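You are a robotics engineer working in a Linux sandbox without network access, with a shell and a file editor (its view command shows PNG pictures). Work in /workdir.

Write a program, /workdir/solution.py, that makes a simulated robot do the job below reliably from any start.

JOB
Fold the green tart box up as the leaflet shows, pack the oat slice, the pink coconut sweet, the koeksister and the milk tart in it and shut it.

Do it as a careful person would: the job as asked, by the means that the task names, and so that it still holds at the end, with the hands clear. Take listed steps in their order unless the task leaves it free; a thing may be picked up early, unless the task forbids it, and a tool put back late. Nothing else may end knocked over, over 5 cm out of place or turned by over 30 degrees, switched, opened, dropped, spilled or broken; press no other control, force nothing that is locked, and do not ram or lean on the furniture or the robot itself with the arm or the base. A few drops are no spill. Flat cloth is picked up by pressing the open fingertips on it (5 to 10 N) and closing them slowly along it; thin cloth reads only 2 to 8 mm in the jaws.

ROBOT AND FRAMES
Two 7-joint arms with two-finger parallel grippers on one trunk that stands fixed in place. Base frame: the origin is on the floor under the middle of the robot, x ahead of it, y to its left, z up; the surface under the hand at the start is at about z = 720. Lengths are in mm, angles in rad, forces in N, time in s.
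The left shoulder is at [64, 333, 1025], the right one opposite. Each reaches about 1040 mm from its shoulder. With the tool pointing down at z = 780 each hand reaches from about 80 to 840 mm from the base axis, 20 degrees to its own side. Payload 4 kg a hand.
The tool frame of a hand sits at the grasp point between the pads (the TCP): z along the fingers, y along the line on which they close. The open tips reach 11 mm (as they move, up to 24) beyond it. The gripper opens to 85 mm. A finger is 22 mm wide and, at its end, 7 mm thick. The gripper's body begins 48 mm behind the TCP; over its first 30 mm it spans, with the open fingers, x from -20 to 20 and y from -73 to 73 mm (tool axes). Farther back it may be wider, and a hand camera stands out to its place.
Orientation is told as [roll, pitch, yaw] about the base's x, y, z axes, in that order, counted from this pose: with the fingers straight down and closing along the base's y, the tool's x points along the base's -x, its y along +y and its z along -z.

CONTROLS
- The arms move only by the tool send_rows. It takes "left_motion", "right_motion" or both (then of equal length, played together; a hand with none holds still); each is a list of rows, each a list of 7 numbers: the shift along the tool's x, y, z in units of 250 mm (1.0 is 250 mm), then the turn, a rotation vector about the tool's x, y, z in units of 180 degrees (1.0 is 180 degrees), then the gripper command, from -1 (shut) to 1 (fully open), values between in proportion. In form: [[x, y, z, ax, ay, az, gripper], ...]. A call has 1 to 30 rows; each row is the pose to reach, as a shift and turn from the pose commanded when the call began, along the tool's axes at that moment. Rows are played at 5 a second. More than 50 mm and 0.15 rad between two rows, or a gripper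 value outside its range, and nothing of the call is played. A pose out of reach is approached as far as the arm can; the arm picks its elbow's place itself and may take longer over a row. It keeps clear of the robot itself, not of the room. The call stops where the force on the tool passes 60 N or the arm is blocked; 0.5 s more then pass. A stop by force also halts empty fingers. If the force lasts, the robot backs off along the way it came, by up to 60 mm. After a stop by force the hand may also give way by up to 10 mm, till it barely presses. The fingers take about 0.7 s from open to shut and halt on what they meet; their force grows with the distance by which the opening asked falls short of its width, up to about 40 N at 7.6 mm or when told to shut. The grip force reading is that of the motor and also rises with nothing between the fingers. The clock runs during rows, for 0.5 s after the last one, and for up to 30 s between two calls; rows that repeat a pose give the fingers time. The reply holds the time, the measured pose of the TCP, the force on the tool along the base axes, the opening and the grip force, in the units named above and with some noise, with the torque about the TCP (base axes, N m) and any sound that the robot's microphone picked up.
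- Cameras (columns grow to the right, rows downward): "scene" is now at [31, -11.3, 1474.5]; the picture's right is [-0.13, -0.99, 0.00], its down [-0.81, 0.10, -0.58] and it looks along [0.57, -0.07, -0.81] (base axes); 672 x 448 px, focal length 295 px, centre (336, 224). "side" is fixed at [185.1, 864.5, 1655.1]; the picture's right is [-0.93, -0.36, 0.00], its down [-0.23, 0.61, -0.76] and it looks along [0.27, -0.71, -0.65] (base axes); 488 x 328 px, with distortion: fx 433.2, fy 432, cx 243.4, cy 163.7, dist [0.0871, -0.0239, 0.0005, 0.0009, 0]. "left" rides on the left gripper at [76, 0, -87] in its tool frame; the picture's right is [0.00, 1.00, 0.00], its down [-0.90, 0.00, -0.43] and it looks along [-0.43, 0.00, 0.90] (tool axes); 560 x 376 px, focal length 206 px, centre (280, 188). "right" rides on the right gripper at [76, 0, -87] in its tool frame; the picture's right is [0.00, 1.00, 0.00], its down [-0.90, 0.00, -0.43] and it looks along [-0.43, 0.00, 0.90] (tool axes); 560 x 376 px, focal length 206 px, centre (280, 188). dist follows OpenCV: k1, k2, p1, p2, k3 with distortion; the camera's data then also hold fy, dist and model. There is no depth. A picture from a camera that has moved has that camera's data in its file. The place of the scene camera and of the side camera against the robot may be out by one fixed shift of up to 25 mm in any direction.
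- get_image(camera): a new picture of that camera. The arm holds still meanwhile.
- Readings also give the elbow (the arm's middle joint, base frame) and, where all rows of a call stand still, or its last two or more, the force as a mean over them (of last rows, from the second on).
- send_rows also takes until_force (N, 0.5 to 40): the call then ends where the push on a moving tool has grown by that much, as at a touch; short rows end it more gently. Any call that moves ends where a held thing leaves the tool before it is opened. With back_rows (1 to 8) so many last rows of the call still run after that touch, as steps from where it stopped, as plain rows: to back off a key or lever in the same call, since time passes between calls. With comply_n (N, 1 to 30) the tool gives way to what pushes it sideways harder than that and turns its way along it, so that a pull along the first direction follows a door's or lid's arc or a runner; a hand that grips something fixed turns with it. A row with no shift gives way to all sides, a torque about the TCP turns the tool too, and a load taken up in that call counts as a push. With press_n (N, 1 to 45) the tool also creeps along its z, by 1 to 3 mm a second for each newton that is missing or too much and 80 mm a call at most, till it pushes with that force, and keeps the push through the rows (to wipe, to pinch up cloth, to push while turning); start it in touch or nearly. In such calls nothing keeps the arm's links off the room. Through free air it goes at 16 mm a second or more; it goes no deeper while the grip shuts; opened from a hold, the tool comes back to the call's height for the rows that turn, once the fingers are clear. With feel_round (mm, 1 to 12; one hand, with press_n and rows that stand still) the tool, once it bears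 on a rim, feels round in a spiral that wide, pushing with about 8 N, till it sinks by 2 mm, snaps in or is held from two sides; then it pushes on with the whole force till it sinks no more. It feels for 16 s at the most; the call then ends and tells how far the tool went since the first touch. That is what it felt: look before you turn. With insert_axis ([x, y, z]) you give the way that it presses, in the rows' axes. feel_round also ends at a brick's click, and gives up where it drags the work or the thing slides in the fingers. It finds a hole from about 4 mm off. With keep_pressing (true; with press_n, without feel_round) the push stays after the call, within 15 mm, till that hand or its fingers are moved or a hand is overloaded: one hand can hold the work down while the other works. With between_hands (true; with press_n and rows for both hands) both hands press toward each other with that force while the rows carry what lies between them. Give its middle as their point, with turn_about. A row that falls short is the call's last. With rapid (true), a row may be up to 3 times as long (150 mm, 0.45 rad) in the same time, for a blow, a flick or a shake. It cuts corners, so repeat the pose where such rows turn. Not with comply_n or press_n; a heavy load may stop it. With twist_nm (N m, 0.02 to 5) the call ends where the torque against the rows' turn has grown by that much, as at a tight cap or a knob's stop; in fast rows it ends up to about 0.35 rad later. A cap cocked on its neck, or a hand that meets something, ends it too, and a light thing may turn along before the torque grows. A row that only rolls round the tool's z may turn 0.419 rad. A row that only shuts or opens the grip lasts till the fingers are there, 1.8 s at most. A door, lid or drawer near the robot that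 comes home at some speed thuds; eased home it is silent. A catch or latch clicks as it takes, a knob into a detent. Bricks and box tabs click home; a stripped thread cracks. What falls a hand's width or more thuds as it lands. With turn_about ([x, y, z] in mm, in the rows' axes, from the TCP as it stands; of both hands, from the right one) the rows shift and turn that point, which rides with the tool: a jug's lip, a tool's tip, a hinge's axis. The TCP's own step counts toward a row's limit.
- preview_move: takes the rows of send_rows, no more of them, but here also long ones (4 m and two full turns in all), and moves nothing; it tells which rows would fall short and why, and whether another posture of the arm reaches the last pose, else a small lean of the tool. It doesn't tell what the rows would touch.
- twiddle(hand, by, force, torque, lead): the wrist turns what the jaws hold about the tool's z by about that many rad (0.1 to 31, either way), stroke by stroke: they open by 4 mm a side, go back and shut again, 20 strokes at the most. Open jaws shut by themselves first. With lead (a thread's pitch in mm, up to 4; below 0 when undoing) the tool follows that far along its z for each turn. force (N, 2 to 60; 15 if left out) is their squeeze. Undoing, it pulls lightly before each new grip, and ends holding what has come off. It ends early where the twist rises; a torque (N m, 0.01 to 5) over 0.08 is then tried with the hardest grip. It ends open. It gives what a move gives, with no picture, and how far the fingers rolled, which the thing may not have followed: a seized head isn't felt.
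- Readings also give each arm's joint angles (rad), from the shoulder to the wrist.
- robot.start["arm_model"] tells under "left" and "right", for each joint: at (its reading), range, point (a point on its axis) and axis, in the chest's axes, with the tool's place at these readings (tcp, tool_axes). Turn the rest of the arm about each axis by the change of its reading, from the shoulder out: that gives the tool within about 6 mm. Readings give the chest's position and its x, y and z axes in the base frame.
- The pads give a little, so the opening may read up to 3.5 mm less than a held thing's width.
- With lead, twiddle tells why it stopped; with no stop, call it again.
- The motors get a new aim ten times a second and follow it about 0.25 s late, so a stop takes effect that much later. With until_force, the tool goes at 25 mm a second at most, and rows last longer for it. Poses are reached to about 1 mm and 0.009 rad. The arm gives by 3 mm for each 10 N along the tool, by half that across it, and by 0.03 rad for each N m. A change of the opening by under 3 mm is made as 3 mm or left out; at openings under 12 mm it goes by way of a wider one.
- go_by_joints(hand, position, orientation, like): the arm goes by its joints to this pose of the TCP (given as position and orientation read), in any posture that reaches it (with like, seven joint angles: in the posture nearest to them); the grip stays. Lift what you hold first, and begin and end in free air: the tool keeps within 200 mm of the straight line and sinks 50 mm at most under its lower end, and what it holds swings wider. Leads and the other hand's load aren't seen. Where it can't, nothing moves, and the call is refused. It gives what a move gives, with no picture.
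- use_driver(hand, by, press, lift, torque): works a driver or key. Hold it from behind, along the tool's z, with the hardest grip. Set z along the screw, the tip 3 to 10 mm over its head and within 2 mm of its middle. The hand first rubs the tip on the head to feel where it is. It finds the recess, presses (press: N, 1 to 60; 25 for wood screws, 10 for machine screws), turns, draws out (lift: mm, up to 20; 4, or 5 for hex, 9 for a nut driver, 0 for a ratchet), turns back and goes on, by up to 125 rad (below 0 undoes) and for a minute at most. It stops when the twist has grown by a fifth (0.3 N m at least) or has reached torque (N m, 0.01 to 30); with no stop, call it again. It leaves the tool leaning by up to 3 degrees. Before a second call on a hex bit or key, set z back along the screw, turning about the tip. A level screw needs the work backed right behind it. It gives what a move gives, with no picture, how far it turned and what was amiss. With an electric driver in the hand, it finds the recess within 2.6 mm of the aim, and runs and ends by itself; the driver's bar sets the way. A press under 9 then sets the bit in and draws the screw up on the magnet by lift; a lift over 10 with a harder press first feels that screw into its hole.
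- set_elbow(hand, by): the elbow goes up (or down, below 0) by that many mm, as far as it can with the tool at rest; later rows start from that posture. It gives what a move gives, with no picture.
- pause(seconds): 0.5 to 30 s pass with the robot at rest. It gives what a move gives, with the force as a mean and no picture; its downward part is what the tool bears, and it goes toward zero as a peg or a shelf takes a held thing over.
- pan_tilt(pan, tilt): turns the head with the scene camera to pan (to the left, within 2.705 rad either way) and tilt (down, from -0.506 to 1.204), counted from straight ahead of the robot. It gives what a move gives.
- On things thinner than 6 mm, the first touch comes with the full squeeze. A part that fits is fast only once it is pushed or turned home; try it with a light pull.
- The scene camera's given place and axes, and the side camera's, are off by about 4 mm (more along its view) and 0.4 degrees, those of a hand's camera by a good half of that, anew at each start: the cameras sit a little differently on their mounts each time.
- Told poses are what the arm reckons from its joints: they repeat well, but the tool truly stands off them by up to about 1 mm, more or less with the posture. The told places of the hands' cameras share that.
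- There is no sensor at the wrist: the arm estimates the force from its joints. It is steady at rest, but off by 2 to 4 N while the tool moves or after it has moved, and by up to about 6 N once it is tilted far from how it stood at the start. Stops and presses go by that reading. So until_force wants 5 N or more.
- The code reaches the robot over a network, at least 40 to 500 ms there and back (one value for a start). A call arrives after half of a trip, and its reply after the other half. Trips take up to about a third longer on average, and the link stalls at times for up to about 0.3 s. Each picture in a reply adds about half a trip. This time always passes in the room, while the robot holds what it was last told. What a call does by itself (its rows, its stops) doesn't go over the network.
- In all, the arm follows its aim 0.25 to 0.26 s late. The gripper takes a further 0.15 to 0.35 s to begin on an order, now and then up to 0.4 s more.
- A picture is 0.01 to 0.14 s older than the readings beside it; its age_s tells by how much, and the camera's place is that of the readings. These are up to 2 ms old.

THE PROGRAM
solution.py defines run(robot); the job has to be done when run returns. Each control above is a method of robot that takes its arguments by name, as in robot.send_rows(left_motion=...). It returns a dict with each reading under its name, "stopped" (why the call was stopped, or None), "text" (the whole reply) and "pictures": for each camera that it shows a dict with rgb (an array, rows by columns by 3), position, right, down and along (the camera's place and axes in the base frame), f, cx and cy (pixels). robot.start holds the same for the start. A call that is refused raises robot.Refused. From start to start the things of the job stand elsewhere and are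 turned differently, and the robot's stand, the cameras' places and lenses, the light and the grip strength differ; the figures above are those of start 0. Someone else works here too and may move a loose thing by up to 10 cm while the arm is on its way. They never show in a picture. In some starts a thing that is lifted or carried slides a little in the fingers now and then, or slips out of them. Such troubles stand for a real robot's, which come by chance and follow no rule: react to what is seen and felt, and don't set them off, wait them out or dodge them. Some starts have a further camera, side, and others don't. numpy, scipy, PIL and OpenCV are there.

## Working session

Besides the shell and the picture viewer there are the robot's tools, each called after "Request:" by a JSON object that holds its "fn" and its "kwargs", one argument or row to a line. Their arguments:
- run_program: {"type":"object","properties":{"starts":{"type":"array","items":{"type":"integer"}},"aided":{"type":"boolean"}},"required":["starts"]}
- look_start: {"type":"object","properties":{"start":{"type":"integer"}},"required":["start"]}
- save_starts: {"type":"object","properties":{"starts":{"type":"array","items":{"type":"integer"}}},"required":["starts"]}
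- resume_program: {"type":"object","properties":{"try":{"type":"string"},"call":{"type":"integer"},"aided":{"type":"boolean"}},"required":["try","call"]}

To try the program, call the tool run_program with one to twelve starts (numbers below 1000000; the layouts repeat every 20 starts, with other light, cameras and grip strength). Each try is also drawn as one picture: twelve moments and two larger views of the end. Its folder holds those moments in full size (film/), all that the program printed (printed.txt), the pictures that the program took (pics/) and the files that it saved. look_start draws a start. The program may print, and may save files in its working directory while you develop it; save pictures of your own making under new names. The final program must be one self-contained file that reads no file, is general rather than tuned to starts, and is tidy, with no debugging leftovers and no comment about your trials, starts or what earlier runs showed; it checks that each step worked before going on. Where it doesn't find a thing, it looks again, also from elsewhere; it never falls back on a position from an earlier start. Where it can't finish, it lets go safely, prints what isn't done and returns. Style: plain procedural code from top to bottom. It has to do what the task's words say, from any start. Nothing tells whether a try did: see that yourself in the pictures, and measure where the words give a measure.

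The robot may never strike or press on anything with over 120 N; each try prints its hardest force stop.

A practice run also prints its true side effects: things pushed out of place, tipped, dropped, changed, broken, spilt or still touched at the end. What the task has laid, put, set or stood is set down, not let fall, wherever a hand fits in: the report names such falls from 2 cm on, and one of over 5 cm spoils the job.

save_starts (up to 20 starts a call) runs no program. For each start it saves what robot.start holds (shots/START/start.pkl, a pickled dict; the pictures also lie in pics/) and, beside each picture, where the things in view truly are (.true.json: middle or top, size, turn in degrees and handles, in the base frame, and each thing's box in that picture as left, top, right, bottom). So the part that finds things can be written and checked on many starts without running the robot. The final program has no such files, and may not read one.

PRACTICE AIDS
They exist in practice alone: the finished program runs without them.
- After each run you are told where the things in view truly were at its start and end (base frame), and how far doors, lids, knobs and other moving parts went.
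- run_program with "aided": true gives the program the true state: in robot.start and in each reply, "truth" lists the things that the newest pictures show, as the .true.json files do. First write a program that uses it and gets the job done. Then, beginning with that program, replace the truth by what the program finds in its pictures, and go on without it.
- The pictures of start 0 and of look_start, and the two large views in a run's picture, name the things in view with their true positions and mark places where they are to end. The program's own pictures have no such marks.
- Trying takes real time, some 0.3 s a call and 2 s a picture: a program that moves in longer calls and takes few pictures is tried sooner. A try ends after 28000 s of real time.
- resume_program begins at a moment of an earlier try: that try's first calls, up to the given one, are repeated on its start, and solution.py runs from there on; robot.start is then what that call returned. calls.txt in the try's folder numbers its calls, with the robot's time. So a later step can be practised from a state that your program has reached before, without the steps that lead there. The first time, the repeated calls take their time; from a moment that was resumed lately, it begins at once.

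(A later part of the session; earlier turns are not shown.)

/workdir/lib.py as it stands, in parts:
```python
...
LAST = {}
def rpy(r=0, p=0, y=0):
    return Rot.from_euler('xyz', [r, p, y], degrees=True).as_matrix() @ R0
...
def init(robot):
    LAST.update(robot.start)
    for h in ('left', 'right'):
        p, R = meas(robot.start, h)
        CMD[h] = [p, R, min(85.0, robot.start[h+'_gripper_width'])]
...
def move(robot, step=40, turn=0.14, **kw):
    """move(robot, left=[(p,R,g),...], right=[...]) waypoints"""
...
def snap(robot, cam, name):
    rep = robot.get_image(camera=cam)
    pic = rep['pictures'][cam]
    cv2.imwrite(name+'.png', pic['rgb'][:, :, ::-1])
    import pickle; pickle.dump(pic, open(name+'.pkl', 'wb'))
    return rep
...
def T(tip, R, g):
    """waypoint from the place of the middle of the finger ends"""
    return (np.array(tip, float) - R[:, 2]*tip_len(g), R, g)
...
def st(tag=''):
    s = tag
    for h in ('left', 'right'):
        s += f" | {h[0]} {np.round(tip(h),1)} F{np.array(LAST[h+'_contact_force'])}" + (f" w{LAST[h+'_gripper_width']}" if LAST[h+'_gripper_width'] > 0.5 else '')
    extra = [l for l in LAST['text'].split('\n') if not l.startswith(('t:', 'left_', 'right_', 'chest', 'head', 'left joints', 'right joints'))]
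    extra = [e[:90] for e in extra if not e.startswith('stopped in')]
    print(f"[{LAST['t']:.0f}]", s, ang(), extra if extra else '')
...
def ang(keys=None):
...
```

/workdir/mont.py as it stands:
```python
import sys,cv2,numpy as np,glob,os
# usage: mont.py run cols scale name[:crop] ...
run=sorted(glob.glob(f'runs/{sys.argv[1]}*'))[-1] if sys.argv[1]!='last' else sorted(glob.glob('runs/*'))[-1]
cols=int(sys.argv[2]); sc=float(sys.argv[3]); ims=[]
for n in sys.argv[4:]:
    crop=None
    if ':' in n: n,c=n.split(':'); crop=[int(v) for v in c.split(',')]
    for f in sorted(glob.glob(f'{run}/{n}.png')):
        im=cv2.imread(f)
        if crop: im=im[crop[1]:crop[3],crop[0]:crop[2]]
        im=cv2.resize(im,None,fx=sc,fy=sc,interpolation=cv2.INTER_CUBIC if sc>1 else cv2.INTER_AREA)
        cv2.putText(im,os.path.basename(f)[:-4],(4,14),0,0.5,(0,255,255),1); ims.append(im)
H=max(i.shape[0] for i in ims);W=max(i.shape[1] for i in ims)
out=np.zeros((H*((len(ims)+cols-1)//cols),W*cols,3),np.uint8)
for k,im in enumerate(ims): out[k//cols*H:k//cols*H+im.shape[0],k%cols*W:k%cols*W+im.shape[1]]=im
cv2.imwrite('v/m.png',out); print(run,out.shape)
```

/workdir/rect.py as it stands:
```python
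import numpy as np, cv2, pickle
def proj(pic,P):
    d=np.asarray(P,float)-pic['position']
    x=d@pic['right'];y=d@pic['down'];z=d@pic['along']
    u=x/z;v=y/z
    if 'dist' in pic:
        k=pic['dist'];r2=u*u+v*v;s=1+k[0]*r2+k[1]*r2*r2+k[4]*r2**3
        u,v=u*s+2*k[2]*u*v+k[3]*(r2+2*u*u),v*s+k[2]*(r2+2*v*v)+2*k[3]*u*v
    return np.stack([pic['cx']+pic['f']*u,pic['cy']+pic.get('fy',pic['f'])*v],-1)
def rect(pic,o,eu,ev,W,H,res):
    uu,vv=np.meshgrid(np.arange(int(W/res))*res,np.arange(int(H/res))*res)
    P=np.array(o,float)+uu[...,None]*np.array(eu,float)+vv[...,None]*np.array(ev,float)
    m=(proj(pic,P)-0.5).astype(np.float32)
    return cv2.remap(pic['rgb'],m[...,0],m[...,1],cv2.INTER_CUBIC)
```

Request:
{"fn": "run_program", "kwargs": {
  "starts": [17],
  "aided": true
}}

```text
start 17: the program ran to its end; ended at 30 s after 19 calls; force stops 0; side effects: tart box is still touched; picture: runs/006_start17/film.png
truly, at the start (base frame, mm): green tart box middle [600.0, -29.0, 721.0], turned 0.0 degrees; oat slice middle [551.0, -356.0, 739.0], turned -100.0 degrees; green tart box inside top [600.0, -27.0, 723.0], turned 0.0 degrees; pink coconut sweet middle [485.0, -350.0, 740.0], turned -88.0 degrees; koeksister middle [615.0, -362.0, 740.0], turned -91.0 degrees; milk tart middle [684.0, -368.0, 740.0], turned -95.0 degrees; green tart box left side middle [483.0, -29.0, 721.0], turned to 0.0 degrees (shut 90.0, open 0.0); green tart box back wall middle [600.0, 93.0, 721.0], turned to -0.0 degrees (shut 90.0, open 0.0); green tart box left back ear middle [483.0, 93.0, 721.0], turned to 0.0 degrees (shut 90.0, open 0.0); cake board middle [587.0, -359.0, 725.0], turned -95.0 degrees; green tart box right side middle [717.0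, -29.0, 721.0], turned to 0.0 degrees (shut 90.0, open 0.0); green tart box front wall middle [600.0, -151.0, 721.0], turned to -0.0 degrees (shut 90.0, open 0.0); green tart box right back ear middle [717.0, 93.0, 721.0], turned to 0.0 degrees (shut 90.0, open 0.0); green tart box left front ear middle [483.0, -151.0, 721.0], turned to -0.0 degrees (shut 90.0, open 0.0); green tart box lid middle [600.0, 210.0, 721.0], turned to 0.0 degrees (shut 90.0, open 0.0); green tart box left lid wing middle [493.0, 214.0, 721.0], turned to 0.0 degrees (shut 90.0, open 0.0)
truly, at the end (base frame, mm): green tart box middle [601.0, -28.0, 721.0], turned -1.0 degrees; oat slice middle [551.0, -356.0, 739.0], turned -100.0 degrees; green tart box inside top [601.0, -26.0, 723.0], turned -1.0 degrees; pink coconut sweet middle [485.0, -350.0, 740.0], turned -88.0 degrees; koeksister middle [615.0, -362.0, 740.0], turned -91.0 degrees; milk tart middle [684.0, -368.0, 740.0], turned -95.0 degrees; green tart box left side middle [484.0, -27.0, 722.0], turned to 0.1 degrees (shut 90.0, open 0.0); green tart box right side middle [718.0, -29.0, 722.0], turned to 0.0 degrees (shut 90.0, open 0.0); green tart box right front ear middle [717.0, -152.0, 722.0], turned to 0.0 degrees (shut 90.0, open 0.0); green tart box front wall middle [600.0, -150.0, 721.0], turned to 0.0 degrees (shut 90.0, open 0.0); green tart box left back ear middle [486.0, 95.0, 722.0], turned to 0.0 degrees (shut 90.0, open 0.0); green tart box wall top middle [599.0, -179.0, 722.0], turned to -0.0 degrees (shut 90.0, open 0.0); green tart box inner wall middle [599.0, -207.0, 722.0], turned to -0.0 degrees (shut 90.0, open 0.0); green tart box left front ear middle [483.0, -149.0, 722.0], turned to 0.0 degrees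 (shut 90.0, open 0.0); green tart box right back ear middle [720.0, 92.0, 722.0], turned to 0.0 degrees (shut 90.0, open 0.0); green tart box back wall middle [603.0, 94.0, 722.0], turned to 0.0 degrees (shut 90.0, open 0.0)
truly, parts that move: green tart box left side turns from 90 (shut) to 0 (open) degrees: 0 at the start, 0 to 10.9 on the way, 0.1 at the end; green tart box back wall turns from 90 (shut) to 0 (open) degrees: -0 at the start, -0 to -0 on the way, 0 at the end; green tart box left back ear turns from 90 (shut) to 0 (open) degrees: 0 at the start, 0 to 0 on the way, 0 at the end; green tart box right side turns from 90 (shut) to 0 (open) degrees: 0 at the start, 0 to 0 on the way, 0 at the end; green tart box front wall turns from 90 (shut) to 0 (open) degrees: -0 at the start, -0 to -0 on the way, 0 at the end; green tart box right back ear turns from 90 (shut) to 0 (open) degrees: 0 at the start, 0 to 0 on the way, 0 at the end; green tart box left front ear turns from 90 (shut) to 0 (open) degrees: -0 at the start, -0 to -0 on the way, 0 at the end; green tart box lid turns from 90 (shut) to 0 (open) degrees: 0 at the start, 0 to 0 on the way, 0 at the end
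[6] above | l [434.7   0.3 734.7] F[ 1.4  1.6 -0.2] | r [659.9 -70.1 739. ] F[-1.9 -1.5 -1.2] box 600,-29,721 y0 t0 
[11] hold | l [439.4   0.6 720.9] F[0.5 0.8 0.6] | r [659.9 -70.2 723.2] F[-3.6 -5.4 29.1] box 600,-29,721 y0 t0 
[13] push | l [446.8   0.1 720.5] F[-13.2   2.7   7.8] | r [659.9 -70.2 723.3] F[ 4.8 -4.  26.7] box 600,-29,721 y0 t0 
[14] 2 | l [446.8   0.1 720.6] F[-12.1   1.8   3.8] | r [659.9 -70.2 723.3] F[ 4.8 -4.1 26.9] box 600,-29,721 y0 t0 
[16] 4 | l [447.1   0.6 720.7] F[-11.2   1.5   0.7] | r [660.1 -70.2 723.3] F[ 5.1 -3.8 27.1] box 600,-29,721 y0 t0 
[17] 6 | l [447.3   1.  721.6] F[-11.3   0.9   0. ] | r [660.2 -70.2 723.3] F[ 6.7 -3.6 26.1] box 601,-28,721 y0 t0 ls=1.2 
[18] 8 | l [447.5   1.  723.2] F[-11.6   1.9  -1.6] | r [660.3 -70.1 723.4] F[ 6.8 -3.6 26. ] box 601,-28,721 y0 t0 ls=2.8 
[19] 10 | l [447.7   1.2 724.5] F[-10.9   2.1  -1.4] | r [660.4 -70.1 723.4] F[ 6.8 -3.6 26.1] box 601,-28,721 y0 t0 ls=4.5 
[20] 12 | l [448.    1.4 726.3] F[-10.9   2.3  -1.9] | r [660.4 -70.1 723.4] F[ 6.9 -3.5 26.1] box 601,-28,721 y0 t0 ls=6.4 
[21] 14 | l [448.3   1.8 728.1] F[-9.9  2.  -2.4] | r [660.5 -70.1 723.4] F[ 7.  -3.6 26. ] box 601,-28,721 y0 t0 ls=8.5 
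[22] 17 | l [448.7   1.9 730.2] F[-10.1   2.8  -2.5] | r [660.4 -70.  723.3] F[ 6.6 -3.7 26.1] box 601,-28,721 y-1 t0 ls=10.9 
[23] 20 | l [449.2   1.6 732.8] F[-10.6   3.1  -1.9] | r [660.5 -70.  723.5] F[ 7.3 -3.6 25.8] box 601,-28,721 y-1 t0 ls=9.6 
[24] 25 | l [460.7   0.1 741.5] F[-0.2  1.6 -0.2] | r [660.5 -70.  723.3] F[ 6.7 -3.8 26.6] box 601,-28,721 y-1 t0 
[25] 30 | l [462.3   0.3 744.6] F[-0.8  0.7 -0.2] | r [660.5 -70.  723.3] F[ 6.7 -3.8 26.6] box 601,-28,721 y-1 t0 
[28] 90 | l [495.6   0.5 745. ] F[-0.3  0.8 -0.1] | r [660.4 -69.9 723.3] F[ 6.6 -3.7 26.8] box 601,-28,721 y-1 t0 
[30] rel | l [449.7   0.2 745.4] F[0.4 1.2 0.4] | r [660.4 -69.8 723.3] F[ 6.6 -3.8 26.8] box 601,-28,721 y-1 t0
```

```bash
cd /workdir; cat > body.py <<'E'
def run(robot):
    init(robot)
    robot.pan_tilt(pan=0, tilt=0.95)
    Rr = rpy(15, 0, 0); Rl = Rot.from_euler('y', -3.5, degrees=True).as_matrix() @ rpy(0,0,90)
    def P(x, z): # pad corner of the outer finger
        return T(np.array([x, -15, z]) - 42.5*Rl[:,1], Rl, 85)
    print(Rl)
    move(robot, left=[([450, 30, 950], rpy(0,0,45), 85)], right=[T([640, -200, 900], Rr, 0)])
    move(robot, left=[P(445, 735)], right=[T([675, -40, 740], Rr, 0)]); st('above')
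    robot.get_image(camera='left')
    move(robot, right=[T([675, -40, 724], Rr, 0), T([669, -40, 700], Rr, 0)], left=[P(450, 720.5)], step=3); st('hold')
    move(robot, left=[P(467, 720.5)], right=[T([663, -40, 700], Rr, 0)], step=2); st(f'push')
    snap(robot, 'left', 'a0')
    def arc(a, r=41): 
        a = np.radians(a)
        return P(508-51*np.cos(a)+51-r, 720.5+50*np.sin(a))
    for a in (4, 8, 12, 16, 20, 25, 30, 35, 40):
        move(robot, left=[arc(a)], step=2); st(str(a))
    snap(robot, 'left', 'a1')
    move(robot, left=[P(507, 750)], step=5); st('90')
    snap(robot, 'left', 'a2')
    move(robot, left=[P(470, 750)], step=10); st('rel')
E
cat lib.py body.py > solution.py
```

```text
(no output)
```

Request:
{"fn": "run_program", "kwargs": {
  "starts": [17],
  "aided": true
}}

```text
start 17: the program ran to its end; ended at 32 s after 20 calls; force stops 0; side effects: tart box is still touched; picture: runs/007_start17/film.png
truly, at the start (base frame, mm): green tart box middle [600.0, -29.0, 721.0], turned 0.0 degrees; oat slice middle [551.0, -356.0, 739.0], turned -100.0 degrees; green tart box inside top [600.0, -27.0, 723.0], turned 0.0 degrees; pink coconut sweet middle [485.0, -350.0, 740.0], turned -88.0 degrees; koeksister middle [615.0, -362.0, 740.0], turned -91.0 degrees; milk tart middle [684.0, -368.0, 740.0], turned -95.0 degrees; green tart box left side middle [483.0, -29.0, 721.0], turned to 0.0 degrees (shut 90.0, open 0.0); green tart box back wall middle [600.0, 93.0, 721.0], turned to -0.0 degrees (shut 90.0, open 0.0); green tart box left back ear middle [483.0, 93.0, 721.0], turned to 0.0 degrees (shut 90.0, open 0.0); cake board middle [587.0, -359.0, 725.0], turned -95.0 degrees; green tart box right side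 middle [717.0, -29.0, 721.0], turned to 0.0 degrees (shut 90.0, open 0.0); green tart box front wall middle [600.0, -151.0, 721.0], turned to -0.0 degrees (shut 90.0, open 0.0); green tart box right back ear middle [717.0, 93.0, 721.0], turned to 0.0 degrees (shut 90.0, open 0.0); green tart box left front ear middle [483.0, -151.0, 721.0], turned to -0.0 degrees (shut 90.0, open 0.0); green tart box lid middle [600.0, 210.0, 721.0], turned to 0.0 degrees (shut 90.0, open 0.0); green tart box left lid wing middle [493.0, 214.0, 721.0], turned to 0.0 degrees (shut 90.0, open 0.0)
truly, at the end (base frame, mm): green tart box middle [600.0, -29.0, 721.0], turned 0.0 degrees; oat slice middle [551.0, -356.0, 739.0], turned -100.0 degrees; green tart box inside top [600.0, -27.0, 723.0], turned 0.0 degrees; pink coconut sweet middle [485.0, -350.0, 740.0], turned -88.0 degrees; koeksister middle [615.0, -362.0, 740.0], turned -91.0 degrees; milk tart middle [684.0, -368.0, 740.0], turned -95.0 degrees; green tart box right side middle [717.0, -29.0, 721.0], turned to 0.0 degrees (shut 90.0, open 0.0); green tart box left side middle [482.0, -29.0, 722.0], turned to -0.0 degrees (shut 90.0, open 0.0); green tart box right front ear middle [717.0, -151.0, 722.0], turned to 0.0 degrees (shut 90.0, open 0.0); green tart box left back ear middle [482.0, 93.0, 722.0], turned to 0.0 degrees (shut 90.0, open 0.0); green tart box front wall middle [600.0, -151.0, 722.0], turned to 0.0 degrees (shut 90.0, open 0.0); green tart box back wall middle [599.0, 94.0, 721.0], turned to 0.0 degrees (shut 90.0, open 0.0); green tart box left front ear middle [483.0, -151.0, 722.0], turned to 0.0 degrees (shut 90.0, open 0.0); green tart box right back ear middle [716.0, 93.0, 721.0], turned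 to 0.0 degrees (shut 90.0, open 0.0); green tart box wall top middle [600.0, -180.0, 722.0], turned to -0.0 degrees (shut 90.0, open 0.0); green tart box inner wall middle [600.0, -208.0, 722.0], turned to -0.0 degrees (shut 90.0, open 0.0)
truly, parts that move: green tart box left side turns from 90 (shut) to 0 (open) degrees: 0 at the start, 0 to 0 on the way, -0 at the end; green tart box back wall turns from 90 (shut) to 0 (open) degrees: -0 at the start, -0 to -0 on the way, 0 at the end; green tart box left back ear turns from 90 (shut) to 0 (open) degrees: 0 at the start, 0 to 0 on the way, 0 at the end; green tart box right side turns from 90 (shut) to 0 (open) degrees: 0 at the start, 0 to 0 on the way, 0 at the end; green tart box front wall turns from 90 (shut) to 0 (open) degrees: -0 at the start, -0 to -0 on the way, 0 at the end; green tart box right back ear turns from 90 (shut) to 0 (open) degrees: 0 at the start, 0 to 0 on the way, 0 at the end; green tart box left front ear turns from 90 (shut) to 0 (open) degrees: -0 at the start, -0 to -0 on the way, 0 at the end; green tart box lid turns from 90 (shut) to 0 (open) degrees: 0 at the start, 0 to 0 on the way, 0 at the end
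[[-0.  -1.   0.1]
 [-1.   0.   0. ]
 [-0.  -0.1 -1. ]]
[6] above | l [487.9 -15.3 737.6] F[1.8 0.9 0.9] w85.2 | r [675.1 -39.7 738.7] F[-0.3 -0.9 -1. ] box 600,-29,721 y0 t0 
[11] hold | l [492.3 -14.7 723.5] F[0.9 0.8 0.1] w85.2 | r [675.3 -39.7 723.1] F[-3.8 -6.2 29.1] box 600,-29,721 y0 t0 
[13] push | l [508.5 -15.6 725.7] F[-2.8  0.6  5. ] w85.2 | r [675.3 -39.7 723.2] F[ 7.2 -3.7 25.7] box 600,-29,721 y0 t0 
[15] 4 | l [509.4 -14.5 727. ] F[ 0.3  1.3 -0.1] w85.2 | r [675.3 -39.7 723.2] F[ 7.2 -3.7 25.9] box 600,-29,721 y0 t0 
[16] 8 | l [509.8 -14.4 730.2] F[0.5 1.  1.4] w85.2 | r [675.3 -39.7 723.2] F[ 7.  -3.7 25.9] box 600,-29,721 y0 t0 
[18] 12 | l [510.3 -14.2 733.4] F[-0.2  0.7 -0.5] w85.2 | r [675.2 -39.6 723.2] F[ 6.9 -3.8 25.9] box 600,-29,721 y0 t0 
[19] 16 | l [511.7 -14.5 736.9] F[-0.1  0.8 -0.6] w85.2 | r [675.2 -39.6 723.2] F[ 6.9 -3.8 26. ] box 600,-29,721 y0 t0 
[20] 20 | l [512.7 -14.4 740.4] F[0.4 1.1 0.1] w85.2 | r [675.2 -39.7 723.3] F[ 6.9 -3.7 26. ] box 600,-29,721 y0 t0 
[22] 25 | l [514.  -14.3 744.8] F[0.7 1.2 0.1] w85.2 | r [675.2 -39.7 723.3] F[ 6.7 -3.8 25.9] box 600,-29,721 y0 t0 
[23] 30 | l [516.2 -14.5 748.4] F[0.1 0.4 0. ] w85.2 | r [675.1 -39.7 723.3] F[ 6.6 -3.9 26. ] box 600,-29,721 y0 t0 
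[25] 35 | l [518.7 -14.3 752.3] F[-0.8  1.7  0. ] w85.2 | r [675.1 -39.7 723.3] F[ 6.6 -3.7 26.1] box 600,-29,721 y0 t0 
[26] 40 | l [520.8 -14.2 755.1] F[0.3 1.1 0.3] w85.2 | r [675.1 -39.7 723.3] F[ 6.5 -3.8 26.1] box 600,-29,721 y0 t0 
[29] 90 | l [549.4 -14.1 752.9] F[0.6 1.3 0.5] w85.2 | r [675.  -39.6 723.3] F[ 6.4 -3.8 26.2] box 600,-29,721 y0 t0 
[31] rel | l [512.2 -14.5 752.9] F[0.7 1.1 0.7] w85.2 | r [674.9 -39.6 723.3] F[ 6.2 -3.8 26.4] box 600,-29,721 y0 t0
```

```bash
cd /workdir; python3 mont.py 007 2 3 a0:100,160,460,330; cp v/m.png v/m1.png; python3 mont.py 005 1 6 a0:230,170,330,255; python3 -c "
import cv2,numpy as np
a=cv2.imread('v/m1.png')[:,:1080];b=cv2.imread('v/m.png');cv2.imwrite('v/m.png',np.hstack([a,b]))"
```

```text
runs/007_start17 (510, 2160, 3)
runs/005_start17 (510, 600, 3)
```

View /workdir/v/m.png

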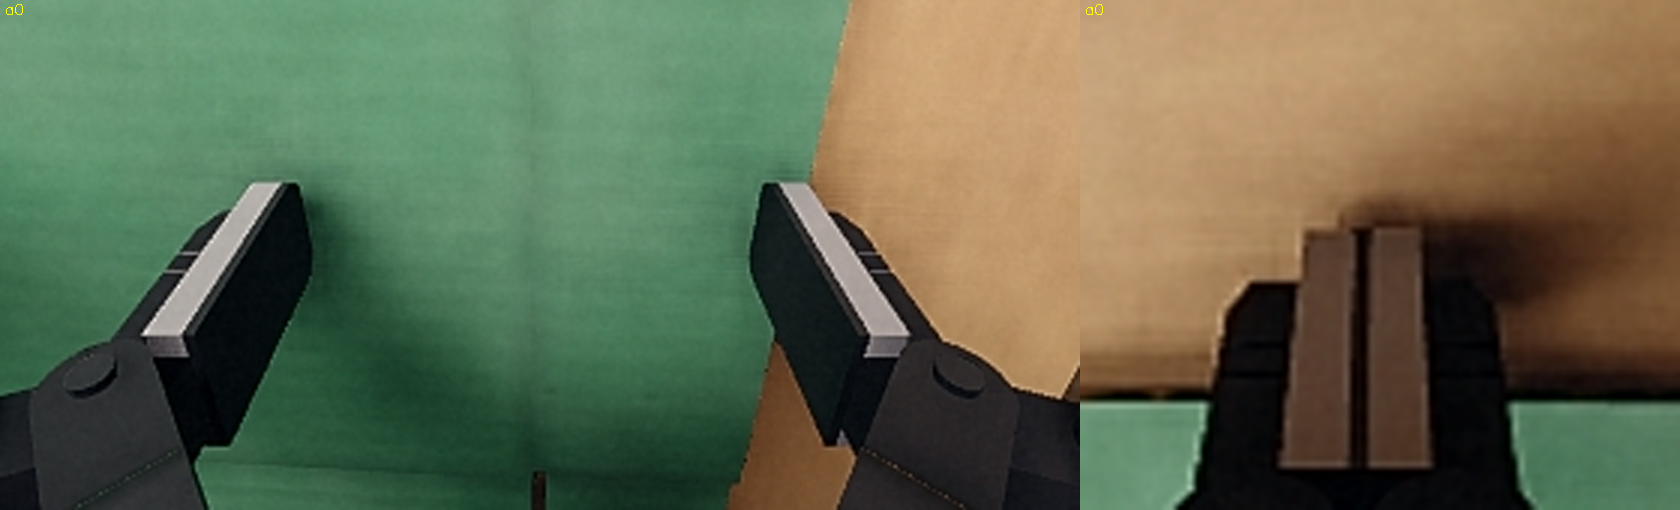

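```bash
cd /workdir; sed -i 's/left=\[P(450, 720.5)\], step=3); st(.hold.)/left=[P(450, 717)], step=3); st("hold")/; s/P(467, 720.5)/P(467, 717.5)/; s/720.5+50\*np.sin(a)/718+50*np.sin(a)/; /print(Rl)/d' body.py; cat lib.py body.py > solution.py
```

```text
(no output)
```

Request:
{"fn": "run_program", "kwargs": {
  "starts": [17],
  "aided": true
}}

```text
start 17: the program ran to its end; ended at 32 s after 20 calls; force stops 0; side effects: tart box is still touched; picture: runs/008_start17/film.png
truly, at the start (base frame, mm): green tart box middle [600.0, -29.0, 721.0], turned 0.0 degrees; oat slice middle [551.0, -356.0, 739.0], turned -100.0 degrees; green tart box inside top [600.0, -27.0, 723.0], turned 0.0 degrees; pink coconut sweet middle [485.0, -350.0, 740.0], turned -88.0 degrees; koeksister middle [615.0, -362.0, 740.0], turned -91.0 degrees; milk tart middle [684.0, -368.0, 740.0], turned -95.0 degrees; green tart box left side middle [483.0, -29.0, 721.0], turned to 0.0 degrees (shut 90.0, open 0.0); green tart box back wall middle [600.0, 93.0, 721.0], turned to -0.0 degrees (shut 90.0, open 0.0); green tart box left back ear middle [483.0, 93.0, 721.0], turned to 0.0 degrees (shut 90.0, open 0.0); cake board middle [587.0, -359.0, 725.0], turned -95.0 degrees; green tart box right side middle [717.0, -29.0, 721.0], turned to 0.0 degrees (shut 90.0, open 0.0); green tart box front wall middle [600.0, -151.0, 721.0], turned to -0.0 degrees (shut 90.0, open 0.0); green tart box right back ear middle [717.0, 93.0, 721.0], turned to 0.0 degrees (shut 90.0, open 0.0); green tart box left front ear middle [483.0, -151.0, 721.0], turned to -0.0 degrees (shut 90.0, open 0.0); green tart box lid middle [600.0, 210.0, 721.0], turned to 0.0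 degrees (shut 90.0, open 0.0); green tart box left lid wing middle [493.0, 214.0, 721.0], turned to 0.0 degrees (shut 90.0, open 0.0)
truly, at the end (base frame, mm): green tart box middle [601.0, -28.0, 721.0], turned 0.0 degrees; oat slice middle [551.0, -356.0, 739.0], turned -100.0 degrees; green tart box inside top [601.0, -27.0, 723.0], turned 0.0 degrees; pink coconut sweet middle [485.0, -350.0, 740.0], turned -88.0 degrees; koeksister middle [615.0, -362.0, 740.0], turned -91.0 degrees; milk tart middle [684.0, -368.0, 740.0], turned -95.0 degrees; green tart box left side middle [491.0, -28.0, 740.0], turned to 46.5 degrees (shut 90.0, open 0.0); green tart box right side middle [718.0, -29.0, 721.0], turned to 0.0 degrees (shut 90.0, open 0.0); green tart box left back ear middle [492.0, 94.0, 740.0], turned to 0.0 degrees (shut 90.0, open 0.0); green tart box right front ear middle [717.0, -151.0, 722.0], turned to 0.0 degrees (shut 90.0, open 0.0); green tart box front wall middle [600.0, -151.0, 722.0], turned to 0.0 degrees (shut 90.0, open 0.0); green tart box left front ear middle [491.0, -150.0, 740.0], turned to 0.0 degrees (shut 90.0, open 0.0); green tart box back wall middle [601.0, 94.0, 721.0], turned to 0.0 degrees (shut 90.0, open 0.0); green tart box right back ear middle [718.0, 93.0, 722.0], turned to 0.0 degrees (shut 90.0, open 0.0); green tart box wall top middle [600.0, -179.0, 722.0], turned to -0.0 degrees (shut 90.0, open 0.0); green tart box inner wall middle [600.0, -208.0, 722.0], turned to -0.0 degrees (shut 90.0, open 0.0)
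truly, parts that move: green tart box left side turns from 90 (shut) to 0 (open) degrees: 0 at the start, 0 to 85.6 on the way, 46.5 at the end; green tart box back wall turns from 90 (shut) to 0 (open) degrees: -0 at the start, -0 to -0 on the way, 0 at the end; green tart box left back ear turns from 90 (shut) to 0 (open) degrees: 0 at the start, 0 to 0 on the way, 0 at the end; green tart box right side turns from 90 (shut) to 0 (open) degrees: 0 at the start, 0 to 0 on the way, 0 at the end; green tart box front wall turns from 90 (shut) to 0 (open) degrees: -0 at the start, -0 to -0 on the way, 0 at the end; green tart box right back ear turns from 90 (shut) to 0 (open) degrees: 0 at the start, 0 to 0 on the way, 0 at the end; green tart box left front ear turns from 90 (shut) to 0 (open) degrees: -0 at the start, -0 to -0 on the way, 0 at the end; green tart box lid turns from 90 (shut) to 0 (open) degrees: 0 at the start, 0 to 0 on the way, 0 at the end
[7] above | l [487.4 -14.6 737.7] F[0.2 1.2 0. ] w85.2 | r [675.3 -40.  740.2] F[-0.5 -1.3 -2.3] box 600,-29,721 y0 t0 
[12] hold | l [491.8 -14.9 723. ] F[-1.6  0.7  5. ] w85.2 | r [675.  -40.6 723.2] F[-4.9 -7.6 28.5] box 600,-29,721 y0 t0 
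[14] push | l [500.7 -16.1 722. ] F[-13.    1.    7.4] w85.6 | r [675.1 -40.5 723.4] F[ 6.5 -4.9 24.6] box 600,-29,721 y0 t0 
[16] 4 | l [500.7 -16.  722.2] F[-11.8  -0.3   1.7] w85.6 | r [675.1 -40.5 723.3] F[ 6.2 -5.  24.9] box 600,-29,721 y0 t0 
[18] 8 | l [500.8 -16.  724.7] F[-10.7   0.3  -0.4] w85.6 | r [675.1 -40.5 723.3] F[ 6.2 -4.9 25. ] box 600,-29,721 y0 t0 ls=2.5 
[19] 12 | l [501.1 -15.7 727.2] F[-12.1   1.1  -0.4] w85.6 | r [675.1 -40.5 723.3] F[ 6.2 -4.9 24.9] box 600,-29,721 y0 t0 ls=5.6 
[20] 16 | l [502.  -15.5 730.4] F[-12.1   1.5  -1.6] w85.6 | r [675.2 -40.5 723.3] F[ 6.3 -5.  25. ] box 600,-29,721 y0 t0 ls=9.1 
[22] 20 | l [502.4 -15.3 733.5] F[-12.6   1.5  -1.7] w85.6 | r [675.3 -40.4 723.3] F[ 6.4 -4.8 24.9] box 600,-29,721 y0 t0 ls=12.7 
[23] 25 | l [503.7 -15.1 737.6] F[-13.3  -0.3  -1.7] w85.6 | r [675.3 -40.4 723.3] F[ 6.6 -4.8 24.7] box 600,-28,721 y0 t0 ls=17.3 
[24] 30 | l [505.4 -15.1 742.1] F[-14.    1.2   0.4] w85.6 | r [675.4 -40.4 723.4] F[ 6.8 -4.7 24.6] box 601,-28,721 y0 t0 ls=22.9 
[26] 35 | l [507.8 -15.1 746.7] F[-12.7   1.2   1.1] w85.6 | r [675.5 -40.4 723.4] F[ 6.8 -4.7 24.6] box 601,-28,721 y0 t0 ls=28.8 
[27] 40 | l [511.7 -15.1 752. ] F[-12.9   2.3   3.6] w85.6 | r [675.6 -40.4 723.4] F[ 7.  -4.5 24.5] box 601,-28,721 y0 t0 ls=36.2 
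[30] 90 | l [544.8 -14.2 749.6] F[-3.2  1.1  0.2] w86.0 | r [675.6 -40.4 723.3] F[ 7.3 -4.4 24. ] box 601,-28,721 y0 t0 ls=84.6 
[32] rel | l [512.6 -14.5 753.1] F[0.4 0.8 1.4] w85.2 | r [675.5 -40.4 723.3] F[ 6.7 -4.7 25. ] box 601,-28,721 y0 t0 ls=46.5
```

```bash
cd /workdir; cat > body.py <<'E'
def run(robot):
    init(robot)
    Rl = rpy(0,0,90)
    def P(a, r=32):
        a = np.radians(a)
        return T([509-r*np.cos(a)-1.5*np.sin(a)-7, -15, 722+r*np.sin(a)-1.5*np.cos(a)], Rl, 0)
    move(robot, left=[T([490,-15,760], Rl, 85), T([490,-15,820], Rl, 85), T([430,-15,820], Rl, 0), T([430,-15,745], Rl, 0)], step=20); st('free')
    robot.get_image(camera='left')
    LAST.update(robot.pause(seconds=10)); st('10s')
    for top in (90, 110, 130, 150, 165):
        move(robot, left=[T([470,-15,745], Rl, 0)]+[P(a) for a in range(80, top+1, 5)], step=6); st(f'{top}')
        move(robot, left=[P(a) for a in range(top, 79, -10)]+[T([450,-15,750], Rl, 0)], step=10); st('  rel')
        LAST.update(robot.pause(seconds=5)); print('     5s', ang())
    LAST.update(robot.pause(seconds=30)); print('     30s', ang())
    LAST.update(robot.pause(seconds=30)); print('     60s', ang())
E
cat lib.py body.py > solution.py
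```

```text
(no output)
```

Request:
{"fn": "resume_program", "kwargs": {
  "try": "008_start17",
  "call": 20,
  "aided": true
}}

```text
start 17: the program ran to its end; ended at 179 s after 20 calls; force stops 0; side effects: tart box is still touched; picture: runs/009_start17/film.png
truly, at the start (base frame, mm): green tart box middle [600.0, -29.0, 721.0], turned 0.0 degrees; oat slice middle [551.0, -356.0, 739.0], turned -100.0 degrees; green tart box inside top [600.0, -27.0, 723.0], turned 0.0 degrees; pink coconut sweet middle [485.0, -350.0, 740.0], turned -88.0 degrees; koeksister middle [615.0, -362.0, 740.0], turned -91.0 degrees; milk tart middle [684.0, -368.0, 740.0], turned -95.0 degrees; green tart box left side middle [483.0, -29.0, 721.0], turned to 0.0 degrees (shut 90.0, open 0.0); green tart box back wall middle [600.0, 93.0, 721.0], turned to -0.0 degrees (shut 90.0, open 0.0); green tart box left back ear middle [483.0, 93.0, 721.0], turned to 0.0 degrees (shut 90.0, open 0.0); cake board middle [587.0, -359.0, 725.0], turned -95.0 degrees; green tart box right side middle [717.0, -29.0, 721.0], turned to 0.0 degrees (shut 90.0, open 0.0); green tart box front wall middle [600.0, -151.0, 721.0], turned to -0.0 degrees (shut 90.0, open 0.0); green tart box right back ear middle [717.0, 93.0, 721.0], turned to 0.0 degrees (shut 90.0, open 0.0); green tart box left front ear middle [483.0, -151.0, 721.0], turned to -0.0 degrees (shut 90.0, open 0.0); green tart box lid middle [600.0, 210.0, 721.0], turned to 0.0 degrees (shut 90.0, open 0.0); green tart box left lid wing middle [493.0, 214.0, 721.0], turned to 0.0 degrees (shut 90.0, open 0.0)
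truly, at the end (base frame, mm): green tart box middle [598.0, -28.0, 721.0], turned 0.0 degrees; oat slice middle [551.0, -356.0, 739.0], turned -100.0 degrees; green tart box inside top [598.0, -26.0, 723.0], turned 0.0 degrees; pink coconut sweet middle [485.0, -350.0, 740.0], turned -88.0 degrees; koeksister middle [615.0, -362.0, 740.0], turned -91.0 degrees; milk tart middle [684.0, -368.0, 740.0], turned -95.0 degrees; green tart box right side middle [715.0, -28.0, 721.0], turned to 0.0 degrees (shut 90.0, open 0.0); green tart box left side middle [502.0, -28.0, 747.0], turned to 81.1 degrees (shut 90.0, open 0.0); green tart box right front ear middle [715.0, -150.0, 722.0], turned to 0.0 degrees (shut 90.0, open 0.0); green tart box left back ear middle [497.0, 93.0, 746.0], turned to -9.9 degrees (shut 90.0, open 0.0); green tart box front wall middle [598.0, -150.0, 722.0], turned to 0.0 degrees (shut 90.0, open 0.0); green tart box left front ear middle [497.0, -150.0, 746.0], turned to -9.9 degrees (shut 90.0, open 0.0); green tart box right back ear middle [715.0, 94.0, 721.0], turned to 0.0 degrees (shut 90.0, open 0.0); green tart box wall top middle [598.0, -179.0, 722.0], turned to -0.0 degrees (shut 90.0, open 0.0); green tart box back wall middle [598.0, 94.0, 721.0], turned to 0.0 degrees (shut 90.0, open 0.0); green tart box inner wall middle [598.0, -207.0, 722.0], turned to -0.0 degrees (shut 90.0, open 0.0)
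truly, parts that move: green tart box left side turns from 90 (shut) to 0 (open) degrees: 0 at the start, 0 to 145 on the way, 81.1 at the end; green tart box back wall turns from 90 (shut) to 0 (open) degrees: -0 at the start, -0 to -0 on the way, 0 at the end; green tart box left back ear turns from 90 (shut) to 0 (open) degrees: 0 at the start, -21.6 to 0 on the way, -9.9 at the end; green tart box right side turns from 90 (shut) to 0 (open) degrees: 0 at the start, 0 to 0 on the way, 0 at the end; green tart box front wall turns from 90 (shut) to 0 (open) degrees: -0 at the start, -0 to -0 on the way, 0 at the end; green tart box right back ear turns from 90 (shut) to 0 (open) degrees: 0 at the start, 0 to 0 on the way, 0 at the end; green tart box left front ear turns from 90 (shut) to 0 (open) degrees: -0 at the start, -21.6 to -0 on the way, -9.9 at the end; green tart box lid turns from 90 (shut) to 0 (open) degrees: 0 at the start, 0 to 0 on the way, 0 at the end
[37] free | l [429.4 -15.  745. ] F[0.1 0.1 1.1] | r [675.1 -40.4 723.5] F[ 6.1 -4.8 25.4] box 600,-28,721 y0 t0 ls=46.5 
[49] 10s | l [429.4 -15.  745.5] F[0.1 0.3 1. ] | r [674.8 -40.2 723.4] F[ 5.6 -4.9 25.4] box 600,-28,721 y0 t0 ls=46.5 
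[52] 90 | l [497.2 -15.6 752.3] F[-4.1 -0.7 -0.7] | r [674.7 -40.2 723.4] F[ 5.5 -4.9 25.4] box 600,-28,721 y0 t0 ls=94.0 
[55]   rel | l [449.9 -14.7 750.1] F[1.4 0.2 0.6] | r [674.7 -40.1 723.4] F[ 5.4 -4.9 25.4] box 600,-28,721 y0 t0 ls=48.7 
     5s box 600,-28,721 y0 t0 ls=48.7
[64] 110 | l [508.4 -15.1 751.4] F[-5.6  0.9  0.3] | r [674.3 -40.1 723.4] F[ 4.9 -4.4 25.5] box 600,-28,721 y0 t0 ls=109.8 
[67]   rel | l [450.3 -15.2 750.2] F[0.4 0.8 0.9] | r [674.4 -40.1 723.4] F[ 5.  -4.3 25.7] box 600,-28,721 y0 t0 ls=56.2 
     5s box 599,-28,721 y0 t0 ls=56.2
[78] 130 | l [518.5 -14.8 747.4] F[-4.9  1.4  0.3] | r [674.  -39.9 723.3] F[ 4.7 -4.3 25.8] box 599,-28,721 y0 t0 ls=126.8 
[81]   rel | l [449.4 -15.1 750.6] F[1.2 1.  0.5] | r [674.  -39.9 723.3] F[ 4.5 -4.3 25.8] box 599,-28,721 y0 t0 ls=65.8 
     5s box 599,-28,721 y0 t0 ls=65.8
[92] 150 | l [525.2 -15.3 742.9] F[-8.4  4.3  7.4] | r [673.8 -39.8 723.3] F[ 4.4 -4.2 25.7] box 599,-28,721 y0 t0 ls=138.5 lbe=-6.6 lfe=-6.7 
[95]   rel | l [449.5 -14.7 749.7] F[1.  0.3 1.6] | r [673.7 -39.8 723.3] F[ 4.1 -4.3 26. ] box 599,-28,721 y0 t0 ls=74.6 lbe=-1.0 lfe=-1.0 
     5s box 599,-28,721 y0 t0 ls=74.6 lbe=-1.0 lfe=-1.0
[107] 165 | l [527.9 -15.1 739.7] F[-10.7   5.8  15.4] | r [673.4 -39.9 723.2] F[ 4.2 -4.2 25.6] box 599,-28,721 y0 t0 ls=145.0 lbe=-21.6 lfe=-21.6 
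[111]   rel | l [449.3 -15.  750.2] F[0.7 0.7 2. ] | r [673.3 -39.9 723.2] F[ 3.7 -4.2 25.7] box 599,-28,721 y0 t0 ls=81.1 lbe=-9.9 lfe=-9.9 
     5s box 599,-28,721 y0 t0 ls=81.1 lbe=-9.9 lfe=-9.9
     30s box 598,-28,721 y0 t0 ls=81.1 lbe=-9.9 lfe=-9.9
     60s box 598,-28,721 y0 t0 ls=81.1 lbe=-9.9 lfe=-9.9
```

```bash
cd /workdir; pip list 2>/dev/null | tail -n +3 | tr -s ' ' | tr '\n' ';'; echo; python3 - <<'E'
import json,glob
for s in range(20):
    for f in glob.glob(f'shots/{s}/pics/*.true.json'):
        t=[t for t in json.load(open(f))['things'] if 'leaflet' in t['name']]
        if t: print(s,{k:v for k,v in t[0].items() if k not in('box','name')}); break
E
python3 - <<'E'
import sys; sys.path.insert(0,'/workdir')
from rect import *
ims=[]
for s in range(20):
    d=pickle.load(open(f'/workdir/shots/{s}/start.pkl','rb'))
    im=rect(d['pictures']['scene'],(350,-480,720),(0,1,0),(1,0,0),900,600,2.5)[:,:,::-1].copy()
    for x in (750,800): cv2.line(im,(0,int((x-350)/2.5)),(360,int((x-350)/2.5)),(0,0,255),1)
    ims.append(im)
cv2.imwrite('/workdir/v/m.png',np.vstack([np.hstack(ims[i*5:i*5+5]) for i in range(4)]))
E
```

```text
(no output)
```

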